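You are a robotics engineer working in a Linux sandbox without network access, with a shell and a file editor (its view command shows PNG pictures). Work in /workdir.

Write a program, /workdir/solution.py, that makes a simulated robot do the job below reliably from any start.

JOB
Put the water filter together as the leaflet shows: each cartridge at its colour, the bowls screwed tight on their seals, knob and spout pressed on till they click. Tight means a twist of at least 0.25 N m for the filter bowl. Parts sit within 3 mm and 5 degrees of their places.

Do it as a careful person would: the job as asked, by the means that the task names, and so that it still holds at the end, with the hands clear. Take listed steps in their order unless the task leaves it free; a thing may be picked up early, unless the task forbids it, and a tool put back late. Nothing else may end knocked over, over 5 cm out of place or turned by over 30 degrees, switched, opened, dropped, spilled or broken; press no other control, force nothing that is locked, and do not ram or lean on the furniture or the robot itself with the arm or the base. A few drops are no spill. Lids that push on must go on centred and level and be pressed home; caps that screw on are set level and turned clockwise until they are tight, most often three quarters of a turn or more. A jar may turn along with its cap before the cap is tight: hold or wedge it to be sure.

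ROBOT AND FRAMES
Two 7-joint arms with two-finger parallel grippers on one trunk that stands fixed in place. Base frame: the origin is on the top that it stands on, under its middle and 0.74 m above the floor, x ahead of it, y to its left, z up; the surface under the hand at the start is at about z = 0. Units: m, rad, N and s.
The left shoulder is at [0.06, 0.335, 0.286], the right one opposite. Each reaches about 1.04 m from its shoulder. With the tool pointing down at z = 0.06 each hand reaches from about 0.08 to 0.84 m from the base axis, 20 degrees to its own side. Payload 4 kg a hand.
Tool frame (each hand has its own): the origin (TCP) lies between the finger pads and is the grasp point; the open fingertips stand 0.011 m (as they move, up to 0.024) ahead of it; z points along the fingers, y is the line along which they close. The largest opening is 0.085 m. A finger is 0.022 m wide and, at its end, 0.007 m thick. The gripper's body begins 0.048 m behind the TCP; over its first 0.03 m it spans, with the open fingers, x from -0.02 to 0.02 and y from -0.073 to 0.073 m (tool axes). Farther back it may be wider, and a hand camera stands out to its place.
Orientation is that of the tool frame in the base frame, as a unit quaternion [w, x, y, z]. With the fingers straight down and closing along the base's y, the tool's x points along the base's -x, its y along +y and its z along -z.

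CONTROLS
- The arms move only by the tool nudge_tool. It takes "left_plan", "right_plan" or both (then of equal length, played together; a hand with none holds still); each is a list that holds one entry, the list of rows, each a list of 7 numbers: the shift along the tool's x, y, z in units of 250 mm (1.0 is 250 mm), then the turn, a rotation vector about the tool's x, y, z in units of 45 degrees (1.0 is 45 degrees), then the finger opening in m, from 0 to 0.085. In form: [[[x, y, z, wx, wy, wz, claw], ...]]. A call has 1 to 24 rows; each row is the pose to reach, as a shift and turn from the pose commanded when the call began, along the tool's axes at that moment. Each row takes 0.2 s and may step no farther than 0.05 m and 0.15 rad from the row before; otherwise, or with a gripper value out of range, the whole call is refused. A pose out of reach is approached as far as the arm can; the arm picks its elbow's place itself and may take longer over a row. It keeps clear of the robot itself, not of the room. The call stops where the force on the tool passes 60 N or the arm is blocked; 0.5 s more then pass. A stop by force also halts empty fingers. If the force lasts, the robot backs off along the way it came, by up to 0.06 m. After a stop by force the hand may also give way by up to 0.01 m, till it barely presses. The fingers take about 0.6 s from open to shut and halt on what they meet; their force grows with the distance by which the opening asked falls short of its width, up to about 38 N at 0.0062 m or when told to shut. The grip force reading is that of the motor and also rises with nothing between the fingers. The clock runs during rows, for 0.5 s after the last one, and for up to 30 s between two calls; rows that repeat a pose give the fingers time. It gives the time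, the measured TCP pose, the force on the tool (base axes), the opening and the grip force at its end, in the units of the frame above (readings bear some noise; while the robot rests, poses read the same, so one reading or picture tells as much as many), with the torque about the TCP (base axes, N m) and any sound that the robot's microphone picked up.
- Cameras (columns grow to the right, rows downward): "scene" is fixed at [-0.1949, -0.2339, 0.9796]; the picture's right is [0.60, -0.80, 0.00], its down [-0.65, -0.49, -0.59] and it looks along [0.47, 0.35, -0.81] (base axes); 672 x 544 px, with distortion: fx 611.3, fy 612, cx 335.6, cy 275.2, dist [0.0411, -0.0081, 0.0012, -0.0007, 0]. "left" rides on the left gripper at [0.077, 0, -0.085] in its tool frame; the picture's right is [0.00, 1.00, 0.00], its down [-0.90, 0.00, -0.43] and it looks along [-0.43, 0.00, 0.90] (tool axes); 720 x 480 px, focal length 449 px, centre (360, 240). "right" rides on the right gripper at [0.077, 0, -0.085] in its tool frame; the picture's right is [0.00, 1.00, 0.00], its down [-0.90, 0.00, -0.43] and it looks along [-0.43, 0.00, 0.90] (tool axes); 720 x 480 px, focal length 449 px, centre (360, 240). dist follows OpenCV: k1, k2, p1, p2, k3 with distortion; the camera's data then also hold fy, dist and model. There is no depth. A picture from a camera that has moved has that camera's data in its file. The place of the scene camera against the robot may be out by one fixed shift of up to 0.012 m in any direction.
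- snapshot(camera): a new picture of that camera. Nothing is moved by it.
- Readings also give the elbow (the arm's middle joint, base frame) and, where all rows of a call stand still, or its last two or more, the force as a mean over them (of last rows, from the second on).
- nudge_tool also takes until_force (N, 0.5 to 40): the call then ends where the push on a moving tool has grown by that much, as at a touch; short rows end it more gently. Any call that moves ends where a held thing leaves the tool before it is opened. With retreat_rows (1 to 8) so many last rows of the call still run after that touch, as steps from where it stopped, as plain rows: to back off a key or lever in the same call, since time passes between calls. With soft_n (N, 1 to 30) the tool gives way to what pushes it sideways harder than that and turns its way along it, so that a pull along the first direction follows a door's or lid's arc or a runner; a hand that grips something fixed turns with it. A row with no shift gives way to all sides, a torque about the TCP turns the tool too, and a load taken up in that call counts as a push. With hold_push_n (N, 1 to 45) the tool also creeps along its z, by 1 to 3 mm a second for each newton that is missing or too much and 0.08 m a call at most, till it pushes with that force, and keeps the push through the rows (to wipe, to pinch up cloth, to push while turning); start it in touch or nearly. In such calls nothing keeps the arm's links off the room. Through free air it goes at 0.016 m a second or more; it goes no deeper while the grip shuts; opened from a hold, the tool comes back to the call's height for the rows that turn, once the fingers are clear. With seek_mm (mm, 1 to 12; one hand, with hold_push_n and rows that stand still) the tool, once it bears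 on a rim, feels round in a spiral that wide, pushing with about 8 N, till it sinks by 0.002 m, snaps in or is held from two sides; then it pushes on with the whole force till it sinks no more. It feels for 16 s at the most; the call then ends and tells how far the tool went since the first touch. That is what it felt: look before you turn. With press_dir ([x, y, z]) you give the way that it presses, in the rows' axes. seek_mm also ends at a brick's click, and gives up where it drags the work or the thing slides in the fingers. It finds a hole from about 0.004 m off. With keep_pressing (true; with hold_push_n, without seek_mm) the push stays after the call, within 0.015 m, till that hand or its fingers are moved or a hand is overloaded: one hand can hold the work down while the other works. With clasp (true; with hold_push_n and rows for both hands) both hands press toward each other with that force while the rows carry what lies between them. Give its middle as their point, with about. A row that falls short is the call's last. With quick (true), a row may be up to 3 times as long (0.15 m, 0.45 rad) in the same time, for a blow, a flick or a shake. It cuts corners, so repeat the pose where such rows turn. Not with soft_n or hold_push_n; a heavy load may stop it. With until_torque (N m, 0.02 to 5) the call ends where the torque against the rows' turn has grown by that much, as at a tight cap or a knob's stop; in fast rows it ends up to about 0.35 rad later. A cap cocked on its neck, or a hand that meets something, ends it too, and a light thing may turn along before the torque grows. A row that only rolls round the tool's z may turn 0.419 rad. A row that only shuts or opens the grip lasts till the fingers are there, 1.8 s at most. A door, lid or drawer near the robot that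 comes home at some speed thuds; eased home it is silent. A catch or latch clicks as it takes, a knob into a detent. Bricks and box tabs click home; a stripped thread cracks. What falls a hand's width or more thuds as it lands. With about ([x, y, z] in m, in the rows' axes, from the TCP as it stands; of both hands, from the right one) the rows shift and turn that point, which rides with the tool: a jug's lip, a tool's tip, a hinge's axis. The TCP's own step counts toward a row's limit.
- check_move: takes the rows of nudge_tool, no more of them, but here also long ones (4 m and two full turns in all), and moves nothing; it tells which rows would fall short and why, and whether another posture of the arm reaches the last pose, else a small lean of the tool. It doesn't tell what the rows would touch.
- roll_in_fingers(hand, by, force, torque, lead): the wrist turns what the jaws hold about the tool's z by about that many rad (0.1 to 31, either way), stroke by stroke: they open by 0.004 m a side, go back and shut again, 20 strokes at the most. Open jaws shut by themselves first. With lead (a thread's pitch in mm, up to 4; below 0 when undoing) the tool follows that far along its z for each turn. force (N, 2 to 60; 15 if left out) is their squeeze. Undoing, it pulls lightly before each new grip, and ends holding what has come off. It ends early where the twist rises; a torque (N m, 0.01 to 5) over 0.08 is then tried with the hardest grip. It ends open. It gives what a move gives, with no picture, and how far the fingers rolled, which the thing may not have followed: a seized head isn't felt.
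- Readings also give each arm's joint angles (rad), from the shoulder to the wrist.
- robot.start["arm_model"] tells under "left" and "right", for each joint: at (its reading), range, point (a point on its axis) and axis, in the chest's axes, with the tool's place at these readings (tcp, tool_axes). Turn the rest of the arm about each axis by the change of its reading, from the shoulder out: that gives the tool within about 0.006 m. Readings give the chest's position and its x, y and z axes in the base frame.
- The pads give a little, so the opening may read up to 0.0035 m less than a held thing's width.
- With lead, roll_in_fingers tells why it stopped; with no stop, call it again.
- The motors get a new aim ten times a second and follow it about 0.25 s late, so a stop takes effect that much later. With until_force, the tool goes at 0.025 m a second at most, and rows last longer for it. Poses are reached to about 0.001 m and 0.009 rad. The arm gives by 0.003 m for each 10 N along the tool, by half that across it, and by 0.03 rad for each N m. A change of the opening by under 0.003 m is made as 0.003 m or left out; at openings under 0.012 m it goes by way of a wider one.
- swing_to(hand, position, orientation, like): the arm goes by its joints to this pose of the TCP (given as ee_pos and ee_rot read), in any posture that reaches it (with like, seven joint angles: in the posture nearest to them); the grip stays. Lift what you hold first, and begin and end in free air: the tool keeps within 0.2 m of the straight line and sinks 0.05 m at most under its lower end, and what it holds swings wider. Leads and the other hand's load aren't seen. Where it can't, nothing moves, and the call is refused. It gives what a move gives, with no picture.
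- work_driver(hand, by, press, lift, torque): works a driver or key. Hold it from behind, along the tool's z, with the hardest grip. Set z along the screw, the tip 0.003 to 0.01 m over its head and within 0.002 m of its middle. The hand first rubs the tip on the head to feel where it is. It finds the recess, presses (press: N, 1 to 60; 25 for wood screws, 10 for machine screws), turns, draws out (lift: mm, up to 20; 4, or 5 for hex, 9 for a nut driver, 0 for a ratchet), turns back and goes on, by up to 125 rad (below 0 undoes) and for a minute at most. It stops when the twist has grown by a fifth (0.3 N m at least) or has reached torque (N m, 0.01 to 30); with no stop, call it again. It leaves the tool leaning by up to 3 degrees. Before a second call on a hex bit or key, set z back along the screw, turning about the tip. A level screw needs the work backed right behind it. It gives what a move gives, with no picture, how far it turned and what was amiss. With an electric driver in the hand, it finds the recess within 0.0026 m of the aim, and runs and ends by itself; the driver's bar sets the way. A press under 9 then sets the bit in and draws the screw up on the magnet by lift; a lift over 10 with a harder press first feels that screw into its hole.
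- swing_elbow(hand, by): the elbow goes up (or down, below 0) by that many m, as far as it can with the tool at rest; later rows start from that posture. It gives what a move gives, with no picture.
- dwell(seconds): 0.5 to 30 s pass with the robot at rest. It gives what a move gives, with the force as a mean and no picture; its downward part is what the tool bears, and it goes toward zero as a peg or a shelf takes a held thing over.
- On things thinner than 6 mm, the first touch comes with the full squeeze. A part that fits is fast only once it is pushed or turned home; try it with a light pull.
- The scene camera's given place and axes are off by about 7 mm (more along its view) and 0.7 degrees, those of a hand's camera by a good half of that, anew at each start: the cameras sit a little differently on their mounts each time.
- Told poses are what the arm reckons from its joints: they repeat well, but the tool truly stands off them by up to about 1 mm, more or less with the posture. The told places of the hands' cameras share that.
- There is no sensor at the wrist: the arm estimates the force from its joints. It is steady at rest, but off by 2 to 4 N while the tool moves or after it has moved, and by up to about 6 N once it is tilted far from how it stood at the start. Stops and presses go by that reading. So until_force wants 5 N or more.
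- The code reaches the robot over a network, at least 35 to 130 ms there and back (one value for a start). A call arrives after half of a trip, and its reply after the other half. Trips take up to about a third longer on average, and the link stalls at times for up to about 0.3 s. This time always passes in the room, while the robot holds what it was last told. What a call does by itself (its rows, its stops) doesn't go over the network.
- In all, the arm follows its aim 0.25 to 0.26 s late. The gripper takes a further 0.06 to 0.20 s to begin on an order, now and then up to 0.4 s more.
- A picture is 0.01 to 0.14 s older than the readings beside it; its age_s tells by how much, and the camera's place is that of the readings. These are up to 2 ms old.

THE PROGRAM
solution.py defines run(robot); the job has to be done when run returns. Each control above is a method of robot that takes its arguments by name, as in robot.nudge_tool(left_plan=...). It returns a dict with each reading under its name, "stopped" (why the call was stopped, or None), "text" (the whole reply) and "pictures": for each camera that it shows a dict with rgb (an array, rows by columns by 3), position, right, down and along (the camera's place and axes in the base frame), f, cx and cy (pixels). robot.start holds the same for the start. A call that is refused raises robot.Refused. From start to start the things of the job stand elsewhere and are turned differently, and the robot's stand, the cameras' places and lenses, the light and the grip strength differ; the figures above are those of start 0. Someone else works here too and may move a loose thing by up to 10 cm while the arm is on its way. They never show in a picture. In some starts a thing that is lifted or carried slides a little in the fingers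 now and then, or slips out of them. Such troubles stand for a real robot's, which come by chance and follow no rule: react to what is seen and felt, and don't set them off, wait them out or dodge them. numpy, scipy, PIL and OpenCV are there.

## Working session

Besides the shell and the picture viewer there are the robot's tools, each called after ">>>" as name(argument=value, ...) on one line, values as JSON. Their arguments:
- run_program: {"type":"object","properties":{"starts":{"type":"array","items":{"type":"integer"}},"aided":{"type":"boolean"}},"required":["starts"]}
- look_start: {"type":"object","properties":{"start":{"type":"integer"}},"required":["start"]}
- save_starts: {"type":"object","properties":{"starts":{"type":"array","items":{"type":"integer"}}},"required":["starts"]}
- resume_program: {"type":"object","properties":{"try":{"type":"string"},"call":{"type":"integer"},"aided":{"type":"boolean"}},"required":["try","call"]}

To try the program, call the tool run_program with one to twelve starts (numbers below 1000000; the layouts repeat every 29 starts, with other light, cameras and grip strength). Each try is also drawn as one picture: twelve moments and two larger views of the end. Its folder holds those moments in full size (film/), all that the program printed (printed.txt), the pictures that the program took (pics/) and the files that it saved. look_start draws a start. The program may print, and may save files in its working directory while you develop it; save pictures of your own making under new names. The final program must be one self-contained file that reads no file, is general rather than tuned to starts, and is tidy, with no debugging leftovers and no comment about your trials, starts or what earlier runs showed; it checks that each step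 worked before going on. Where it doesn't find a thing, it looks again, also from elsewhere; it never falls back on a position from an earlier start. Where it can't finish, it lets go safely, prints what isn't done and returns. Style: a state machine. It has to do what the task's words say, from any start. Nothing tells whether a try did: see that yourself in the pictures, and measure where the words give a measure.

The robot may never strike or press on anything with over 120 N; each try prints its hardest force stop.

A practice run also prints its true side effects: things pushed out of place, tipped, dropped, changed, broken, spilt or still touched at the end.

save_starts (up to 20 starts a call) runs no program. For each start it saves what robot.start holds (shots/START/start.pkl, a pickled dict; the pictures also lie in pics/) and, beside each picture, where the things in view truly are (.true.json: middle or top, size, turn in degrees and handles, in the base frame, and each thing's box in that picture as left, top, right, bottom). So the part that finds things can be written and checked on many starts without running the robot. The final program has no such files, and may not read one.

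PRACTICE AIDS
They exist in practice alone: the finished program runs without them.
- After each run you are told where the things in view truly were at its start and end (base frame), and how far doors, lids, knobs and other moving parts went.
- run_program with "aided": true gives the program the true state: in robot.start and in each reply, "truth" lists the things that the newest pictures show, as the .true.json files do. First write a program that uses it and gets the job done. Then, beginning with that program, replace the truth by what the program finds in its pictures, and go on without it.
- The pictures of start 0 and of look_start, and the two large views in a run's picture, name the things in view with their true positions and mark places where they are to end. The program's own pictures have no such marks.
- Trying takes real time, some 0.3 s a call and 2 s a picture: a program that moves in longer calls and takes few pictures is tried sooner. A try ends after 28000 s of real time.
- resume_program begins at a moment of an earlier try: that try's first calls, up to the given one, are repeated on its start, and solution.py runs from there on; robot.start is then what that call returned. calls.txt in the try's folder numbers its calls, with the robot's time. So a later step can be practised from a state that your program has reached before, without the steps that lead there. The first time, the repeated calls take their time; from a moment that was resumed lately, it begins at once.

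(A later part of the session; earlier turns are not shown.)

```bash
cd /workdir; cat src/32_outlines.py src/40_things.py
```

```text
# ---------------------------------------------------------------- outlines
# An outline, seen from eyes (k, 1, 3) given in its own frame, returns its points, their outward directions and the
# stretch of outline that each stands for, which is nil where the point is hidden.

BATCH = 1000


class Turned:
    """A body turned about z. Its profile lists (radius, height) with the material on the left.

    The corners listed as creases show where both their faces do, or from all sides if the body is clear.
    """

    def __init__(self, profile, count=40, creases=(), only=None, place=(0.0, 0.0, 0.0), clear=False):
        self.profile, self.place, self.clear = np.array(profile, float), np.array(place, float), clear
        steps = np.diff(self.profile, axis=0)
        self.normals = unit(steps[:, ::-1] * [1, -1])
        self.radial = axis(spin((np.arange(count) + 0.5) * 2 * np.pi / count), 0)
        convex = np.sum(self.normals[:-1] * steps[1:], axis=1) < 0
        self.rims = [(i + 1, convex[i], i + 1 in creases) for i in range(len(convex)) if only is None or i + 1 in only]
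        counts = np.round(norm(steps) / self.profile[:, 0].max() * count / 8).astype(int)
        self.walls = [(i, n) for i, n in enumerate(counts) if n and abs(self.normals[i, 0]) > 0.5 and only is None]

    def __call__(self, eyes):
        eyes, pieces = eyes - self.place, []
        for i, convex, crease in self.rims:
            points = self.profile[i, 0] * self.radial + self.profile[i, 1] * UP
            faces = [across * self.radial + upward * UP for across, upward in self.normals[i - 1:i + 1]]
            first, second = (np.sum(face * (eyes - points), axis=-1) > 0 for face in faces)
            shown = (first ^ second) & convex | (first & second | self.clear) & crease
            stretch = np.cross(UP, self.radial) * 2 * np.pi * self.profile[i, 0] / len(points)
            pieces.append((points, sum(faces), stretch * shown[..., None]))
        for i, count in self.walls:
            step, (across, upward) = (self.profile[i + 1] - self.profile[i]) / count, self.normals[i]
            radii, heights = (self.profile[i] + np.outer(np.arange(count) + 0.5, step)).T[..., None]
            offset = self.profile[i] @ self.normals[i] - upward * eyes[..., 2]
            cosine = offset / (across * norm(eyes[..., :2]) + 1e-12)
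            for side in (-1, 1):
                angle = heading(eyes) + side * np.arccos(np.clip(cosine, -1, 1))
                radial = np.stack([np.cos(angle), np.sin(angle), 0 * angle], axis=-1)
                stretch = (step[0] * radial + step[1] * UP) * (np.abs(cosine) < 1)[..., None]
                pieces.append((radii * radial + heights * UP, radial * across, stretch))
        points, outward, stretch = joined(pieces)
        return points + self.place, outward, stretch


class Tube:
    """A bent tube along a line of points."""

    def __init__(self, line, radius):
        self.middles, self.steps, self.radius = (line[1:] + line[:-1]) / 2, np.diff(line, axis=0), radius

    def __call__(self, eyes):
        across = unit(np.cross(self.steps, self.middles - eyes))
        return joined([(self.middles + side * self.radius * across, side * across, self.steps) for side in (-1, 1)])


class Border:
    """The straight edges of a flat face, given by its corners."""

    def __init__(self, corners, spacing=0.012, sides=None):
        corners, pieces = np.array(corners, float), []
        for i in range(len(corners)) if sides is None else sides:
            edge = corners[(i + 1) % len(corners)] - corners[i]
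            count = math.ceil(norm(edge) / spacing)
            points = corners[i] + np.outer((np.arange(count) + 0.5) / count, edge)
            pieces.append((points[None], corners[i] + edge / 2 - corners.mean(axis=0), edge / count))
        self.piece = joined(pieces)

    def __call__(self, eyes):
        return joined([(self.piece[0] + 0 * eyes, *self.piece[1:])])


def joined(pieces):
    return tuple(np.concatenate(arrays, axis=1) for arrays in zip(*(np.broadcast_arrays(*piece) for piece in pieces)))


def cylinder(radius, length, count=40, **options):
    return Turned([(0.0, 0.0), (radius, 0.0), (radius, length), (0.0, length)], count, **options)


def rectangle(low, high, height, **options):
    return Border([(low[0], low[1], height), (high[0], low[1], height), (high[0], high[1], height),
                   (low[0], high[1], height)], **options)


def trace(view, outlines, frames):
    """Outlines at frames (k, 4, 4) in a view: their points, and those points' pixels, normals and lengths."""
    relative = inverse(view.camera) @ frames
    points, outward, stretch = joined([outline(origin(inverse(relative))[:, None]) for outline in outlines])
    seen, rotation = carry(relative, points), np.swapaxes(relative[:, :3, :3], 1, 2)
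    plane = np.cross(stretch @ rotation, seen)
    plane *= np.sign(np.sum(plane * (outward @ rotation), axis=-1))[..., None]
    lengths = norm(plane[..., :2]) * view.focal / np.maximum(seen[..., 2], 0.005) ** 2 * (seen[..., 2] > 0.02)
    return points, view.pixels(seen), unit(plane[..., :2]), lengths


def contrast(view, clear, layer, outlines, frames, gap):
    """How much of each outline has the colour inside and not outside, and how much of it is in sight, as shares."""
    if len(frames) > BATCH:
        return np.hstack([contrast(view, clear, layer, outlines, frames[i:i + BATCH], gap)
                          for i in range(0, len(frames), BATCH)])
    _, pixels, normals, lengths = trace(view, outlines, frames)
    step = normals * np.maximum(gap * view.focal / norm(origin(frames) - origin(view.camera)), 1.5)[:, None, None]
    shown = lengths * sample(clear, pixels + step) / np.maximum(lengths.sum(axis=1, keepdims=True), 1e-9)
    match = sample(view.layers[layer], pixels - step) * (1 - sample(view.layers[layer], pixels + step))
    return (shown * match).sum(axis=1), shown.sum(axis=1)


class Sighting:
    """The edges of a view within reach of an outline: those of a colour's layer, or without one, any."""

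    def __init__(self, view, clear, layer, outlines, frame, reach):
        points, pixels, normals, lengths = (item[0] for item in trace(view, outlines, frame[None]))
        shown = (lengths > 0.05) & (sample(clear, pixels) > 0.99)
        self.view, self.points, self.pixels, self.normals = view, points[shown], pixels[shown], normals[shown]
        self.weights = np.minimum(lengths[shown], 6.0) / 6.0
        self.span = max(reach * view.focal / np.median(norm(carry(frame, points) - origin(view.camera))), 2.0)
        count = round(2 * min(self.span, 60.0))
        offsets = np.arange(-count - 2, count + 3) / 2
        beside = np.multiply.outer([-1.0, 0.0, 1.0], self.normals[:, ::-1] * [1, -1])
        places = (self.pixels + beside)[:, :, None] + offsets[:, None] * self.normals[:, None]
        lines = sample(view.layers[layer] if layer else view.rgb, places).mean(axis=0)
        drop = lines[:, :-2] - lines[:, 2:]
        strength = drop / 0.06 if layer else norm(drop) / (1.5 + 0.035 * lines[:, 1:-1].mean(axis=2))
        before, here, after = strength[:, :-2], strength[:, 1:-1], strength[:, 2:]
        self.peaks = np.where((here >= before) & (here > after), here, 0.0).astype(np.float32)
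        between_samples = 0.25 * (before - after) / np.minimum(before - 2 * here + after, -1e-6)
        self.offsets = offsets[2:-2] + np.clip(between_samples, -0.25, 0.25)

    def shifts(self, frame):
        """How far each point of the outline moves outward, in pixels, when it is put at that frame."""
        return np.sum((self.view.project(carry(frame, self.points)) - self.pixels) * self.normals, axis=1)

    def strongest(self):
        """For each point, the offset of the likeliest edge, and whether there is one."""
        merit = self.peaks * (self.peaks > 1) / (1 + (self.offsets / self.span) ** 2)
        best = (np.arange(len(merit)), merit.argmax(axis=1))
        return self.offsets[best], merit[best] > 0

    def votes(self, shifts, blur):
        """How much of the outline lies on edges for each row of shifts, give or take that many pixels."""
        spread = gaussian_filter1d(ramp(self.peaks, 0.6, 2.0), 2 * blur, axis=1, mode="constant") * 5 * blur
        table = np.pad(np.tanh(1.3 * spread), ((0, 0), (1, 1))) * self.weights[:, None].astype(np.float32)
        columns = np.clip(2 * shifts + table.shape[1] / 2, 0, table.shape[1] - 1).astype(np.int32)
        return table.ravel()[columns + np.arange(len(table), dtype=np.int32) * table.shape[1]].sum(axis=1)


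def moved(frame, change):
    """The frame shifted and turned by six numbers along its own axes."""
    return frame @ pose(change[:3], turn(change[3:]))


def hunt(sightings, slopes, state):
    """The step from a state that lays most of the outlines on edges: a swarm of tries that draws ever closer."""
    weight = sum(sighting.weights.sum() for sighting in sightings)
    stiffness = sum(slope.T * sighting.weights @ slope / sighting.span ** 2
                    for sighting, slope in zip(sightings, slopes))
    chance, steps = np.random.default_rng(0), np.zeros((1, len(state)))
    for width in (0.45, 0.2, 0.12, 0.07, 0.04):
        precision = stiffness / weight * len(state) / (2 * width) ** 2 + np.eye(len(state)) / (2 * width)
        spread = np.linalg.cholesky(np.linalg.inv(precision))
        tries = np.resize(steps, (2000, len(state))) + chance.normal(size=(2000, len(state))) @ spread.T
        steps = np.vstack([steps, tries]).astype(np.float32)
        merit = sum(sighting.votes(steps @ slope.T.astype(np.float32), max(0.4 * width * sighting.span, 0.8))
                    for sighting, slope in zip(sightings, slopes))
        steps = steps[np.argsort(0.01 * weight * np.sum((state + steps) ** 2, axis=1) - merit)[:60]]
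    return steps[0]


def fit(views, stages, frame, play, solids=(), calibrate=False):
    """Lays outlines on the edges of views. Play says how far the frame may be off along and about its own axes.

    Each stage is outlines, a layer (or None) and a reach in m. Returns the frame and the share of the outline in
    sight that lies on an edge. With calibrate, the way the camera sits on its mount is fitted as well.
    """
    arm, clears = views[0].arm, [view.clear(solids) for view in views]
    play = np.append(play, [0.006] * 3 + [0.01] * 3 if calibrate else [0.0] * 6)
    basis, lens, state, share = np.diag(play)[:, play > 0], arm.lens, np.zeros(np.count_nonzero(play)), 0.0

    def placed(values):
        change = basis @ values
        arm.lens = moved(lens, change[6:])
        return moved(frame, change[:6])

    def shifts(values):
        current = placed(values)
        return np.concatenate([sighting.shifts(current) for sighting in sightings])

    def slopes():
        nearby = np.column_stack([shifts(state + 1e-3 * step) for step in np.eye(len(state))])
        return (nearby - shifts(state)[:, None]) / 1e-3

    for outlines, layer, reach in stages:
        sightings = [Sighting(view, clear, layer, outlines, placed(state), reach) for view, clear in zip(views, clears)]
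        sizes = [len(sighting.points) for sighting in sightings]
        offsets, hits = (np.concatenate(items) for items in zip(*(sighting.strongest() for sighting in sightings)))
        if hits.sum() < 8:
            return placed(0 * state), 0.0
        if layer is None and reach > 0.002:
            state = state + hunt(sightings, np.split(slopes(), np.cumsum(sizes)[:-1]), state)
            continue
        weights = np.concatenate([sighting.weights for sighting in sightings])
        scale = np.repeat([sighting.span for sighting in sightings], sizes) / 4
        for _ in range(5):
            miss, slope = shifts(state) - offsets, slopes()
            trust = weights * hits / (scale ** 2 + miss ** 2)
            curvature = slope.T * trust @ slope + np.eye(len(state))
            state = state - np.linalg.solve(curvature, slope.T @ (trust * miss) + state)
        share = np.sum(weights * hits * (np.abs(shifts(state) - offsets) < 2.5 * scale)) / weights.sum()
    return placed(state), share

# ---------------------------------------------------------------- the things
# The head's frame stands under its middle neck, x toward the tap end, y toward its back. The board's stands under
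# its middle boss, x toward the spout's holder. A part's stands at the end that goes onto the head, z upward.

NECKS = [np.array([x, 0.0, 0.0]) for x in (-0.088, 0.0, 0.088)]
STEM, SOCKET = np.array([0.175, -0.027, 0.0]), np.array([0.1751, 0.018, 0.0])
BOSSES, HOLDER = [np.array([x, 0.0, 0.0]) for x in (-0.08, 0.0, 0.08)], np.array([0.154, 0.0, 0.0])
DECK, BOARD_TOP, SHOULDER = 0.034, 0.008, 0.02
BOARD_END, BOARD_MIDDLE = np.array([-0.118, 0.0, 0.0]), np.array([0.032, 0.0, 0.0])
IN_HOLDER = pose(HOLDER + 0.0215 * UP, lean(0.033)) @ pose(-0.01 * UP)
TABLE = Block(pose(), [-2.0, -2.0, -0.5], [2.0, 2.0, 0.0])


def disc(place, radius, height, count=32):
    return Turned([(radius, 0.0), (radius, height), (0.0, height)], count, creases=(1,), only=(1,), place=place)


def neck_rims(creases):
    return [Turned([(0.0222, 0.05), (0.0203, 0.05), (0.0203, DECK)], 48, creases, (1,), neck) for neck in NECKS]


HEAD_BODY = [rectangle((-0.134, -0.0475), (0.214, 0.0475), 0.025, spacing=0.025)]
HEAD_CIRCLES = neck_rims((1,)) + [disc(STEM, 0.012, 0.042), disc(SOCKET, 0.0106, 0.056)]
HEAD_STAGES = [(neck_rims(()), "bright", 0.012), (neck_rims(()), "bright", 0.006), (neck_rims((1,)), "bright", 0.003),
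               (HEAD_CIRCLES, None, 0.0012), (HEAD_CIRCLES, None, 0.001)]
BOARD_PLANK = [rectangle((-0.118, -0.036), (0.182, 0.036), BOARD_TOP)]
BOARD_EDGES = BOARD_PLANK + [disc(boss, 0.0212, 0.025) for boss in BOSSES]
LEAFLET_FACE = [(-0.21, 0, 0.265), (-0.21, -0.0965, 0), (0.21, -0.0965, 0), (0.21, 0, 0.265)]
LEAFLET_EDGES = [Border(LEAFLET_FACE, 0.03, (0, 1, 2))]


def post(frame, place, radius, height, foot=0.0):
    return Rod(carry(frame, place + foot * UP), carry(frame, place + height * UP), radius)


def head_solids(head):
    return [Block(head, [-0.134, -0.0475, 0.0], [0.214, 0.0475, DECK]),
            Block(head, [-0.156, -0.012, 0.0], [0.236, 0.012, 0.007]),
            Rod(carry(head, [-0.104, 0.04, 0.017]), carry(head, [-0.104, 0.066, 0.017]), 0.007),
            post(head, STEM, 0.012, 0.042), post(head, STEM, 0.0035, 0.053), post(head, SOCKET, 0.0106, 0.056)
            ] + [post(head, neck, *size) for neck in NECKS for size in ((0.0225, 0.05), (0.005, 0.06))]


def board_solids(board):
    return [Block(board, [-0.118, -0.036, 0.0], [0.182, 0.036, BOARD_TOP]), post(board, HOLDER, 0.01, 0.032)
            ] + [post(board, boss, *size) for boss in BOSSES for size in ((0.0256, SHOULDER), (0.0212, 0.025))]


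def leaflet_solids(leaflet):
    """The two leaves of the folded card."""
    return [Block(leaflet @ pose([0.0, side * 0.0965, 0.0], turn([side * 0.349, 0.0, 0.0])),
                  [-0.215, -0.008, 0.0], [0.215, 0.008, 0.287]) for side in (-1, 1)]


class Kind:
    """A kind of part: its size, its looks and the ways it can rest on a flat top."""

    def __init__(self, name, layer, radius, length, outline, details=()):
        self.name, self.layer, self.radius, self.length = name, layer, radius, length
        self.outline, self.details = list(outline), list(details) or list(outline)
        self.rough = [cylinder(radius, length, 12)]
        self.middle, self.gap = length / 2 * UP, 0.004
        self.core = np.outer(np.linspace(0.15, 0.85, 5), length * UP)
        self.rods = [(np.zeros(3), length * UP, radius)]
        self.rests = np.concatenate([pose(self.middle)[None], self.lying(12, np.pi)]) @ pose(-self.middle)
        self.stagings = np.concatenate([self.rests[:1], self.lying(6) @ pose(-self.middle)])

    def lying(self, count, sweep=2 * np.pi):
        """Poses of the part's middle as it lies on its side, x upward."""
        return pose(self.radius * UP, spin(np.arange(count) * sweep / count) @ lean(-np.pi / 2))

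    def stages(self, reach):
        """How to fit the part from that far off: by its colour where it has only one, else by all its edges at once."""
        coarse = (self.outline, self.layer) if self.layer in ("red", "blue") else (self.details, None)
        return [(*coarse, reach), (*coarse, max(reach / 2.5, 0.002)),
                (self.details, None, 0.0015), (self.details, None, 0.001)]

    def solids(self, frame):
        return [Rod(carry(frame, a), carry(frame, b), radius) for a, b, radius in self.rods]

    def balls(self):
        """Balls that fill the part."""
        return np.array([[*point, radius] for a, b, radius in self.rods for point in
                         np.linspace(a + 0.7 * radius * unit(b - a), b - 0.7 * radius * unit(b - a), 4)])

    def lowest(self, frame):
        balls = self.balls()
        return np.min(carry(frame, balls[:, :3])[:, 2] - balls[:, 3])

    def set_on(self, frame, spot):
        """The frame, tilted as it is, at which the part touches the table over a spot."""
        return shifted(frame, spot - carry(frame, self.middle) * [1, 1, 0] - self.lowest(frame) * UP)


class SealKind(Kind):
    WALL = 0.0268

    def __init__(self):
        section = [(0.0244, 0.005), (0.0244, 0.0), (0.0293, 0.0), (0.0293, 0.005), (0.0244, 0.005), (0.0244, 0.0)]
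        super().__init__("seal", "red", 0.0293, 0.005, [Turned(section, 48, only=(1, 2, 3, 4))])
        self.rough, self.gap = [Turned(section, 12, only=(1, 2, 3, 4))], 0.002
        corners = self.WALL * axis(spin(np.arange(13) * np.pi / 6), 0) + self.middle
        self.core, self.rods = corners[1:], [(a, b, 0.0026) for a, b in zip(corners, corners[1:])]
        tilts = np.concatenate([np.eye(3)[None], spin(np.arange(8) * np.pi / 4) @ lean(0.35)])
        self.rests = pose(self.middle, tilts) @ pose(-self.middle)
        self.stagings = self.rests[:1]

    def balls(self):
        return np.column_stack([self.core, np.full(len(self.core), 0.003)])


class SpoutKind(Kind):
    """The spout; its gooseneck reaches out along x. The tube mirrors the table but for a bright streak."""

    def __init__(self):
        bend = np.array([(0, 52), (0, 67), (0, 82), (0, 97), (0, 112), (0.4, 121), (4, 132), (11.2, 140), (20.6, 145),
                         (31, 146.6), (42, 146.3), (52.9, 142), (59.6, 132), (60.5, 121), (60.5, 105)]) / 1000
        line = np.insert(CubicSpline(np.arange(len(bend)), bend)(np.linspace(0, len(bend) - 1, 43)), 1, 0.0, axis=1)
        boss = Turned([(0.0, 0.0205), (0.0087, 0.0205), (0.0087, 0.045), (0.0037, 0.0505)], 24)
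        streak = Tube(np.vstack([0.003 * UP, 0.027 * UP, line[::3]]), 0.002)
        super().__init__("spout", "streak", 0.0085, 0.151, [streak], [Tube(line, 0.0037), boss])
        self.line, self.rough, self.core, self.middle, self.gap = line, [streak], line[::6], line[8], 0.002
        self.rods = [(np.zeros(3), 0.0205 * UP, 0.004), (0.0205 * UP, 0.05 * UP, 0.0085)]
        self.rods += [(line[a], line[b], 0.0045) for a, b in itertools.pairwise((0, 15, 21, 27, 33, 37, 42))]
        self.rests = np.concatenate([self.lying(48) @ pose([-0.0025, 0, 0], lean(-0.05) @ spin(side * np.pi / 2))
                                     for side in (-1, 1)]) @ pose(-self.middle)
        self.stagings = self.rests[::8]


def cartridge_kind(colour):
    """A cartridge is the same at both ends: a bore with a bevel, and a white collar."""
    end = np.array([(0.0, 3.0), (5.5, 3.0), (8.4, 0.0), (17.0, 0.0), (18.0, 1.6), (18.0, 8.6), (17.7, 20.0)]) / 1000
    creases = (1, 2, 3, 10, 11, 12) + (() if colour == "white" else (4, 5, 8, 9))
    body = Turned(np.vstack([end, end[::-1] * [1, -1] + [0.0, 0.104]]), 32, creases)
    layer = "green" if colour == "green" else "grey"
    return Kind(f"{colour} cartridge", layer, 0.018, 0.104, [cylinder(0.0177, 0.104)], [body])


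SEAL, SPOUT = SealKind(), SpoutKind()
CARTRIDGES = {colour: cartridge_kind(colour) for colour in ("white", "green", "black")}
KNOB_PROFILE = [(0.0, 0.0), (0.0135, 0.0), (0.0135, 0.023), (0.012, 0.025), (0.0, 0.025)]
KNOB = Kind("knob", "blue", 0.0137, 0.025, [Turned(KNOB_PROFILE)], [Turned(KNOB_PROFILE, creases=(1, 3))])
BOWL_OUTSIDE = Turned([(0.0, 0.0), (0.029, 0.0), (0.029, 0.012), (0.0275, 0.015), (0.0275, 0.072), (0.0281, 0.074),
                       (0.0281, 0.1025), (0.0225, 0.107), (0.0, 0.107)])
BOWL_INSIDE = Turned([(0.0, 0.0), (0.0244, 0.0), (0.0244, 0.099), (0.019, 0.104), (0.0, 0.104)],
                     creases=(1,), clear=True)
BOWL = Kind("bowl", "grey", 0.0285, 0.107, [cylinder(0.026, 0.107)], [BOWL_OUTSIDE, BOWL_INSIDE])
CYLINDERS = [*CARTRIDGES.values(), BOWL]
```

>>> run_program(starts=[633,634,635,636,637,638,639,640,641,642,643,644], aided=false)

```text
start 633: the program ran to its end; ended at 1033 s after 530 calls; force stops 0; side effects: none; picture: runs/101_start633/film.png
truly, at the start (base frame, m): rubber seal middle [0.212, 0.103, 0.023], turned -82.0 degrees; white cartridge middle [0.476, 0.131, 0.052], turned 118.0 degrees; rubber seal middle [0.224, 0.023, 0.023], turned -82.0 degrees; green cartridge middle [0.55, 0.31, 0.052], turned -130.0 degrees; rubber seal middle [0.235, -0.056, 0.023], turned -82.0 degrees; black cartridge middle [0.404, 0.174, 0.052], turned -156.0 degrees; filter bowl middle [0.226, -0.336, 0.028], turned -142.0 degrees; filter bowl middle [0.443, -0.384, 0.029], turned 94.0 degrees; filter bowl middle [0.419, -0.523, 0.028], turned 38.0 degrees; spout middle [0.251, -0.159, 0.086], turned 8.0 degrees; tap knob middle [0.333, -0.232, 0.013], turned 95.0 degrees; leaflet middle [0.623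, -0.099, 0.133], turned -93.0 degrees; parts board middle [0.228, -0.008, 0.016], turned -82.0 degrees
truly, at the end (base frame, m): rubber seal middle [0.394, 0.028, 0.037], turned -94.0 degrees; white cartridge middle [0.395, 0.027, 0.086], turned 109.0 degrees; rubber seal middle [0.395, -0.06, 0.037], turned -93.0 degrees; green cartridge middle [0.395, -0.059, 0.086], turned 180.0 degrees; rubber seal middle [0.395, -0.149, 0.037], turned -91.0 degrees; black cartridge middle [0.395, -0.148, 0.086], turned 174.0 degrees; filter bowl middle [0.395, -0.06, 0.093], turned -35.0 degrees; filter bowl middle [0.395, -0.148, 0.093], turned 50.0 degrees; filter bowl middle [0.395, 0.028, 0.093], turned 40.0 degrees; spout middle [0.385, -0.235, 0.111], turned -90.0 degrees; tap knob middle [0.368, -0.235, 0.055], turned 114.0 degrees
The water filter is put together.

start 634: the program ran to its end; ended at 1244 s after 613 calls; force stops 0; side effects: none; picture: runs/101_start634/film.png
truly, at the start (base frame, m): rubber seal middle [0.253, 0.291, 0.023], turned -86.0 degrees; white cartridge middle [0.493, 0.416, 0.052], turned -68.0 degrees; rubber seal middle [0.259, 0.211, 0.023], turned -86.0 degrees; green cartridge middle [0.388, 0.443, 0.052], turned -75.0 degrees; rubber seal middle [0.265, 0.132, 0.023], turned -86.0 degrees; black cartridge middle [0.376, 0.353, 0.052], turned 91.0 degrees; filter bowl middle [0.269, -0.225, 0.028], turned -96.0 degrees; filter bowl middle [0.435, -0.163, 0.028], turned -103.0 degrees; filter bowl middle [0.385, -0.321, 0.028], turned -172.0 degrees; spout middle [0.272, 0.027, 0.086], turned 4.0 degrees; tap knob middle [0.319, -0.155, 0.013], turned 55.0 degrees; leaflet middle [0.639, 0.115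, 0.133], turned -89.0 degrees; parts board middle [0.261, 0.179, 0.016], turned -86.0 degrees
truly, at the end (base frame, m): rubber seal middle [0.396, 0.053, 0.037], turned -38.0 degrees; green cartridge middle [0.394, 0.14, 0.086], turned -121.0 degrees; rubber seal middle [0.395, 0.14, 0.037], turned -134.0 degrees; black cartridge middle [0.395, 0.053, 0.086], turned 13.0 degrees; filter bowl middle [0.395, 0.14, 0.093], turned 146.0 degrees; filter bowl middle [0.395, 0.052, 0.093], turned -152.0 degrees; spout middle [0.385, -0.034, 0.111], turned -91.0 degrees; tap knob middle [0.368, -0.035, 0.055], turned 72.0 degrees
Setback in pick: the fingers closed to 0.000 m, which is not the seal.
The water filter is put together.

start 635: the program ran to its end; ended at 1101 s after 540 calls; force stops 0; side effects: none; picture: runs/101_start635/film.png
truly, at the start (base frame, m): rubber seal middle [0.254, 0.218, 0.023], turned -99.0 degrees; white cartridge middle [0.354, 0.461, 0.052], turned -2.0 degrees; rubber seal middle [0.242, 0.139, 0.023], turned -99.0 degrees; green cartridge middle [0.451, 0.511, 0.052], turned 89.0 degrees; rubber seal middle [0.23, 0.059, 0.023], turned -99.0 degrees; black cartridge middle [0.375, 0.402, 0.052], turned 151.0 degrees; filter bowl middle [0.296, -0.214, 0.028], turned 24.0 degrees; filter bowl middle [0.563, -0.206, 0.028], turned 9.0 degrees; filter bowl middle [0.432, -0.233, 0.028], turned -5.0 degrees; spout middle [0.214, -0.044, 0.086], turned -9.0 degrees; tap knob middle [0.336, -0.089, 0.013], turned 140.0 degrees; leaflet middle [0.613, 0.123, 0.133], turned -99.0 degrees; parts board middle [0.237, 0.107, 0.016], turned -99.0 degrees
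truly, at the end (base frame, m): rubber seal middle [0.395, 0.228, 0.037], turned -100.0 degrees; white cartridge middle [0.395, 0.228, 0.086], turned -46.0 degrees; rubber seal middle [0.394, 0.141, 0.037], turned -91.0 degrees; green cartridge middle [0.396, 0.14, 0.086], turned 36.0 degrees; rubber seal middle [0.394, 0.053, 0.037], turned -104.0 degrees; black cartridge middle [0.395, 0.052, 0.086], turned 105.0 degrees; filter bowl middle [0.395, 0.228, 0.093], turned -155.0 degrees; filter bowl middle [0.395, 0.052, 0.093], turned -141.0 degrees; filter bowl middle [0.395, 0.14, 0.093], turned -152.0 degrees; spout middle [0.385, -0.035, 0.111], turned -90.0 degrees; tap knob middle [0.368, -0.035, 0.055], turned 148.0 degrees
The water filter is put together.

start 636: the program ran to its end; ended at 1188 s after 568 calls; force stops 0; side effects: none; picture: runs/101_start636/film.png
truly, at the start (base frame, m): white cartridge middle [0.479, 0.305, 0.052], turned -46.0 degrees; rubber seal middle [0.242, 0.155, 0.023], turned -106.0 degrees; green cartridge middle [0.482, 0.405, 0.052], turned 15.0 degrees; rubber seal middle [0.22, 0.079, 0.023], turned -106.0 degrees; black cartridge middle [0.306, 0.327, 0.052], turned -35.0 degrees; filter bowl middle [0.311, -0.169, 0.054], turned -116.0 degrees; filter bowl middle [0.537, -0.18, 0.028], turned 126.0 degrees; filter bowl middle [0.367, -0.314, 0.028], turned 167.0 degrees; spout middle [0.191, -0.022, 0.086], turned -16.0 degrees; tap knob middle [0.208, -0.111, 0.013], turned 39.0 degrees; leaflet middle [0.633, 0.153, 0.133], turned -91.0 degrees; parts board middle [0.233, 0.125, 0.016], turned -106.0 degrees
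truly, at the end (base frame, m): rubber seal middle [0.395, 0.228, 0.037], turned -106.0 degrees; white cartridge middle [0.395, 0.228, 0.086], turned -59.0 degrees; rubber seal middle [0.394, 0.14, 0.037], turned -97.0 degrees; green cartridge middle [0.395, 0.14, 0.086], turned -30.0 degrees; rubber seal middle [0.394, 0.052, 0.037], turned -105.0 degrees; black cartridge middle [0.395, 0.052, 0.086], turned -78.0 degrees; filter bowl middle [0.395, 0.228, 0.093], turned -71.0 degrees; filter bowl middle [0.395, 0.14, 0.093], turned 87.0 degrees; filter bowl middle [0.395, 0.052, 0.093], turned -148.0 degrees; spout middle [0.385, -0.035, 0.111], turned -90.0 degrees; tap knob middle [0.368, -0.035, 0.055], turned 84.0 degrees
The water filter is put together.

start 637: the program ran to its end; ended at 1112 s after 533 calls; force stops 0; side effects: none; picture: runs/101_start637/film.png
truly, at the start (base frame, m): rubber seal middle [0.186, 0.251, 0.023], turned -76.0 degrees; white cartridge middle [0.384, 0.346, 0.052], turned 29.0 degrees; rubber seal middle [0.206, 0.173, 0.023], turned -76.0 degrees; green cartridge middle [0.316, 0.389, 0.052], turned -99.0 degrees; rubber seal middle [0.226, 0.096, 0.023], turned -76.0 degrees; black cartridge middle [0.342, 0.478, 0.052], turned -32.0 degrees; filter bowl middle [0.324, -0.188, 0.028], turned -59.0 degrees; filter bowl middle [0.507, -0.124, 0.028], turned 71.0 degrees; filter bowl middle [0.384, -0.33, 0.028], turned -157.0 degrees; spout middle [0.252, -0.005, 0.086], turned 14.0 degrees; tap knob middle [0.296, -0.079, 0.013], turned -3.0 degrees; leaflet middle [0.651, 0.166, 0.133], turned -94.0 degrees; parts board middle [0.214, 0.142, 0.016], turned -76.0 degrees
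truly, at the end (base frame, m): rubber seal middle [0.394, 0.052, 0.037], turned -89.0 degrees; white cartridge middle [0.394, 0.229, 0.086], turned 7.0 degrees; rubber seal middle [0.395, 0.228, 0.037], turned -72.0 degrees; green cartridge middle [0.394, 0.14, 0.086], turned -71.0 degrees; rubber seal middle [0.395, 0.14, 0.037], turned -79.0 degrees; black cartridge middle [0.395, 0.052, 0.086], turned -140.0 degrees; filter bowl middle [0.395, 0.14, 0.093], turned 105.0 degrees; filter bowl middle [0.395, 0.228, 0.093], turned -4.0 degrees; filter bowl middle [0.395, 0.052, 0.093], turned 149.0 degrees; spout middle [0.385, -0.035, 0.111], turned -89.0 degrees; tap knob middle [0.368, -0.035, 0.055], turned 25.0 degrees
The water filter is put together.

start 638: the program ran to its end; ended at 1245 s after 605 calls; force stops 0; side effects: none; picture: runs/101_start638/film.png
truly, at the start (base frame, m): rubber seal middle [0.244, 0.319, 0.023], turned -87.0 degrees; white cartridge middle [0.452, 0.507, 0.052], turned -85.0 degrees; rubber seal middle [0.248, 0.24, 0.023], turned -87.0 degrees; green cartridge middle [0.326, 0.573, 0.052], turned 80.0 degrees; rubber seal middle [0.252, 0.16, 0.023], turned -87.0 degrees; black cartridge middle [0.177, 0.42, 0.052], turned -42.0 degrees; filter bowl middle [0.193, -0.097, 0.028], turned -83.0 degrees; filter bowl middle [0.413, -0.061, 0.028], turned 94.0 degrees; filter bowl middle [0.447, -0.258, 0.028], turned 146.0 degrees; spout middle [0.257, 0.055, 0.086], turned 3.0 degrees; tap knob middle [0.12, 0.05, 0.013], turned 103.0 degrees; leaflet middle [0.627, 0.27, 0.133], turned -97.0 degrees; parts board middle [0.249, 0.208, 0.016], turned -87.0 degrees
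truly, at the end (base frame, m): rubber seal middle [0.394, 0.328, 0.037], turned -60.0 degrees; white cartridge middle [0.395, 0.328, 0.086], turned -105.0 degrees; rubber seal middle [0.394, 0.24, 0.037], turned -90.0 degrees; green cartridge middle [0.394, 0.24, 0.086], turned 22.0 degrees; rubber seal middle [0.395, 0.152, 0.037], turned -135.0 degrees; black cartridge middle [0.396, 0.152, 0.086], turned -12.0 degrees; filter bowl middle [0.395, 0.24, 0.093], turned 160.0 degrees; filter bowl middle [0.395, 0.328, 0.093], turned -19.0 degrees; filter bowl middle [0.395, 0.152, 0.093], turned -125.0 degrees; spout middle [0.385, 0.065, 0.111], turned -90.0 degrees; tap knob middle [0.368, 0.065, 0.055], turned -171.0 degrees
Setback in pick: the knob is not where it was.
The water filter is put together.

start 639: the program ran to its end; ended at 1128 s after 541 calls; force stops 0; side effects: none; picture: runs/101_start639/film.png
truly, at the start (base frame, m): rubber seal middle [0.261, 0.2, 0.023], turned -100.0 degrees; white cartridge middle [0.448, 0.344, 0.052], turned 166.0 degrees; rubber seal middle [0.247, 0.121, 0.023], turned -100.0 degrees; green cartridge middle [0.421, 0.448, 0.052], turned -64.0 degrees; rubber seal middle [0.234, 0.042, 0.023], turned -100.0 degrees; black cartridge middle [0.338, 0.38, 0.052], turned -111.0 degrees; filter bowl middle [0.242, -0.243, 0.028], turned -123.0 degrees; filter bowl middle [0.529, -0.096, 0.028], turned -104.0 degrees; filter bowl middle [0.424, -0.234, 0.028], turned -99.0 degrees; spout middle [0.216, -0.061, 0.086], turned -10.0 degrees; tap knob middle [0.119, -0.104, 0.013], turned -70.0 degrees; leaflet middle [0.637, 0.226, 0.133], turned -98.0 degrees; parts board middle [0.242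, 0.09, 0.016], turned -100.0 degrees
truly, at the end (base frame, m): rubber seal middle [0.394, 0.227, 0.037], turned -89.0 degrees; white cartridge middle [0.395, 0.228, 0.086], turned 140.0 degrees; rubber seal middle [0.394, 0.14, 0.037], turned -148.0 degrees; green cartridge middle [0.394, 0.14, 0.086], turned -106.0 degrees; rubber seal middle [0.394, 0.052, 0.037], turned -113.0 degrees; black cartridge middle [0.395, 0.052, 0.086], turned -155.0 degrees; filter bowl middle [0.395, 0.052, 0.093], turned 131.0 degrees; filter bowl middle [0.395, 0.228, 0.093], turned -47.0 degrees; filter bowl middle [0.395, 0.14, 0.093], turned 149.0 degrees; spout middle [0.385, -0.035, 0.111], turned -91.0 degrees; tap knob middle [0.368, -0.035, 0.055], turned -32.0 degrees
The water filter is put together.

start 640: the program ran to its end; ended at 1218 s after 614 calls; force stops 0; side effects: none; picture: runs/101_start640/film.png
truly, at the start (base frame, m): rubber seal middle [0.237, 0.281, 0.023], turned -99.0 degrees; white cartridge middle [0.369, 0.466, 0.052], turned -106.0 degrees; rubber seal middle [0.224, 0.202, 0.023], turned -99.0 degrees; green cartridge middle [0.449, 0.367, 0.052], turned -94.0 degrees; rubber seal middle [0.212, 0.123, 0.023], turned -99.0 degrees; black cartridge middle [0.283, 0.43, 0.052], turned -21.0 degrees; filter bowl middle [0.271, -0.188, 0.028], turned -39.0 degrees; filter bowl middle [0.538, -0.117, 0.028], turned 99.0 degrees; filter bowl middle [0.438, -0.242, 0.028], turned -37.0 degrees; spout middle [0.196, 0.02, 0.086], turned -9.0 degrees; tap knob middle [0.205, -0.09, 0.013], turned -5.0 degrees; leaflet middle [0.648, 0.191, 0.133], turned -83.0 degrees; parts board middle [0.219, 0.17, 0.016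], turned -99.0 degrees
truly, at the end (base frame, m): rubber seal middle [0.395, 0.279, 0.037], turned -34.0 degrees; white cartridge middle [0.396, 0.278, 0.086], turned -136.0 degrees; rubber seal middle [0.395, 0.19, 0.037], turned -89.0 degrees; green cartridge middle [0.396, 0.19, 0.086], turned -118.0 degrees; rubber seal middle [0.394, 0.102, 0.037], turned -93.0 degrees; black cartridge middle [0.395, 0.102, 0.086], turned -71.0 degrees; filter bowl middle [0.395, 0.19, 0.093], turned -64.0 degrees; filter bowl middle [0.395, 0.278, 0.093], turned 11.0 degrees; filter bowl middle [0.395, 0.102, 0.093], turned -152.0 degrees; spout middle [0.385, 0.016, 0.111], turned -92.0 degrees; tap knob middle [0.368, 0.015, 0.055], turned 9.0 degrees
Setback in pick: the bowl is not where it was.
The water filter is put together.

start 641: the program ran to its end; ended at 1360 s after 655 calls; force stops 0; side effects: none; picture: runs/101_start641/film.png
truly, at the start (base frame, m): rubber seal middle [0.292, 0.281, 0.023], turned -94.0 degrees; white cartridge middle [0.496, 0.354, 0.052], turned 177.0 degrees; rubber seal middle [0.286, 0.201, 0.023], turned -94.0 degrees; green cartridge middle [0.418, 0.454, 0.052], turned -77.0 degrees; rubber seal middle [0.28, 0.121, 0.023], turned -94.0 degrees; black cartridge middle [0.269, 0.413, 0.052], turned -76.0 degrees; filter bowl middle [0.153, 0.013, 0.028], turned 107.0 degrees; filter bowl middle [0.339, -0.085, 0.054], turned -117.0 degrees; filter bowl middle [0.253, -0.19, 0.028], turned -80.0 degrees; spout middle [0.272, 0.017, 0.086], turned -4.0 degrees; leaflet middle [0.654, 0.24, 0.133], turned -87.0 degrees; parts board middle [0.284, 0.169, 0.016], turned -94.0 degrees
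truly, at the end (base frame, m): rubber seal middle [0.395, 0.277, 0.037], turned 137.0 degrees; white cartridge middle [0.395, 0.278, 0.086], turned 166.0 degrees; rubber seal middle [0.395, 0.19, 0.037], turned -123.0 degrees; green cartridge middle [0.395, 0.189, 0.086], turned -124.0 degrees; rubber seal middle [0.396, 0.101, 0.037], turned -139.0 degrees; black cartridge middle [0.396, 0.102, 0.086], turned 1.0 degrees; filter bowl middle [0.395, 0.278, 0.093], turned -163.0 degrees; filter bowl middle [0.395, 0.19, 0.093], turned -81.0 degrees; filter bowl middle [0.395, 0.102, 0.093], turned 128.0 degrees; spout middle [0.385, 0.015, 0.111], turned -89.0 degrees; tap knob middle [0.368, 0.015, 0.055], turned 141.0 degrees
Setback in lower: the bowl does not go down into its place.
The water filter is put together.

start 642: the program ran to its end; ended at 1191 s after 559 calls; force stops 0; side effects: none; picture: runs/101_start642/film.png
truly, at the start (base frame, m): rubber seal middle [0.255, 0.221, 0.023], turned -87.0 degrees; white cartridge middle [0.52, 0.372, 0.052], turned 16.0 degrees; rubber seal middle [0.26, 0.141, 0.023], turned -87.0 degrees; green cartridge middle [0.303, 0.307, 0.052], turned 174.0 degrees; rubber seal middle [0.264, 0.061, 0.023], turned -87.0 degrees; black cartridge middle [0.26, 0.366, 0.052], turned 123.0 degrees; filter bowl middle [0.12, -0.209, 0.028], turned 136.0 degrees; filter bowl middle [0.407, -0.248, 0.028], turned -108.0 degrees; filter bowl middle [0.461, -0.369, 0.028], turned 42.0 degrees; spout middle [0.27, -0.043, 0.086], turned 3.0 degrees; tap knob middle [0.307, -0.206, 0.013], turned 106.0 degrees; leaflet middle [0.603, 0.069, 0.133], turned -97.0 degrees; parts board middle [0.262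, 0.109, 0.016], turned -87.0 degrees
truly, at the end (base frame, m): rubber seal middle [0.396, 0.001, 0.037], turned -138.0 degrees; white cartridge middle [0.394, 0.178, 0.086], turned -6.0 degrees; rubber seal middle [0.395, 0.178, 0.037], turned -124.0 degrees; green cartridge middle [0.395, 0.09, 0.086], turned 148.0 degrees; rubber seal middle [0.396, 0.09, 0.037], turned -135.0 degrees; black cartridge middle [0.395, 0.001, 0.086], turned -161.0 degrees; filter bowl middle [0.395, 0.09, 0.093], turned 164.0 degrees; filter bowl middle [0.395, 0.178, 0.093], turned 145.0 degrees; filter bowl middle [0.395, 0.002, 0.093], turned -153.0 degrees; spout middle [0.385, -0.085, 0.111], turned -89.0 degrees; tap knob middle [0.368, -0.085, 0.055], turned 126.0 degrees
The water filter is put together.

start 643: the program ran to its end; ended at 1217 s after 561 calls; force stops 0; side effects: none; picture: runs/101_start643/film.png
truly, at the start (base frame, m): rubber seal middle [0.271, 0.286, 0.023], turned -95.0 degrees; white cartridge middle [0.505, 0.273, 0.052], turned 111.0 degrees; rubber seal middle [0.264, 0.207, 0.023], turned -95.0 degrees; green cartridge middle [0.37, 0.518, 0.052], turned -95.0 degrees; rubber seal middle [0.257, 0.127, 0.023], turned -95.0 degrees; black cartridge middle [0.352, 0.343, 0.052], turned -20.0 degrees; filter bowl middle [0.167, -0.168, 0.028], turned 8.0 degrees; filter bowl middle [0.485, -0.14, 0.028], turned -33.0 degrees; filter bowl middle [0.341, -0.212, 0.028], turned -72.0 degrees; spout middle [0.248, 0.023, 0.086], turned -5.0 degrees; tap knob middle [0.282, -0.074, 0.013], turned -175.0 degrees; leaflet middle [0.665, 0.073, 0.133], turned -88.0 degrees; parts board middle [0.261, 0.175, 0.016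], turned -95.0 degrees
truly, at the end (base frame, m): rubber seal middle [0.394, 0.053, 0.037], turned -112.0 degrees; white cartridge middle [0.396, 0.228, 0.086], turned 102.0 degrees; green cartridge middle [0.395, 0.139, 0.086], turned -152.0 degrees; rubber seal middle [0.396, 0.14, 0.037], turned -132.0 degrees; black cartridge middle [0.395, 0.052, 0.086], turned -114.0 degrees; filter bowl middle [0.395, 0.052, 0.093], turned 127.0 degrees; filter bowl middle [0.395, 0.228, 0.093], turned -8.0 degrees; filter bowl middle [0.395, 0.14, 0.093], turned 131.0 degrees; spout middle [0.385, -0.034, 0.111], turned -91.0 degrees; tap knob middle [0.368, -0.035, 0.055], turned -135.0 degrees
The water filter is put together.

start 644: the program ran to its end; ended at 1317 s after 633 calls; force stops 0; side effects: none; picture: runs/101_start644/film.png
truly, at the start (base frame, m): rubber seal middle [0.19, 0.288, 0.023], turned -85.0 degrees; white cartridge middle [0.323, 0.459, 0.052], turned 26.0 degrees; rubber seal middle [0.197, 0.208, 0.023], turned -85.0 degrees; green cartridge middle [0.392, 0.543, 0.052], turned -153.0 degrees; rubber seal middle [0.205, 0.128, 0.023], turned -85.0 degrees; black cartridge middle [0.241, 0.378, 0.052], turned 33.0 degrees; filter bowl middle [0.07, -0.171, 0.028], turned 171.0 degrees; filter bowl middle [0.437, -0.146, 0.028], turned 107.0 degrees; filter bowl middle [0.497, -0.262, 0.028], turned -174.0 degrees; spout middle [0.215, 0.024, 0.086], turned 5.0 degrees; tap knob middle [0.099, 0.01, 0.013], turned 119.0 degrees; leaflet middle [0.568, 0.174, 0.133], turned -78.0 degrees; parts board middle [0.2, 0.176, 0.016], turned -85.0 degrees
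truly, at the end (base frame, m): rubber seal middle [0.345, 0.052, 0.037], turned -108.0 degrees; green cartridge middle [0.345, 0.139, 0.086], turned 144.0 degrees; black cartridge middle [0.345, 0.052, 0.086], turned 65.0 degrees; filter bowl middle [0.345, 0.14, 0.093], turned 153.0 degrees; filter bowl middle [0.345, 0.052, 0.093], turned -118.0 degrees; spout middle [0.335, -0.035, 0.111], turned -89.0 degrees; tap knob middle [0.318, -0.035, 0.055], turned 34.0 degrees
Setback in pick: the part slipped out of the right hand.
The water filter is put together.
```

```bash
cd /workdir; cmp solution.py dev/final_101.py && echo same; ls runs/101_start634 runs/101_start634/film; ls runs/101_start634/pics | tail -8; for s in 634 638 640 641 644; do echo == $s; cat runs/101_start$s/printed.txt; done
```

```text
same
runs/101_start634:
calls.txt
film
film.png
pics
printed.txt
solution.py

runs/101_start634/film:
00_0s.png
01_39s.png
02_91s.png
03_140s.png
04_208s.png
05_259s.png
06_364s.png
07_454s.png
08_630s.png
09_929s.png
10_1032s.png
11_1244s.png
639_left.json
639_left.png
643_left.json
643_left.png
646_right.json
646_right.png
663_right.json
663_right.png
== 634
Setback in pick: the fingers closed to 0.000 m, which is not the seal.
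The water filter is put together.
== 638
Setback in pick: the knob is not where it was.
The water filter is put together.
== 640
Setback in pick: the bowl is not where it was.
The water filter is put together.
== 641
Setback in lower: the bowl does not go down into its place.
The water filter is put together.
== 644
Setback in pick: the part slipped out of the right hand.
The water filter is put together.
```

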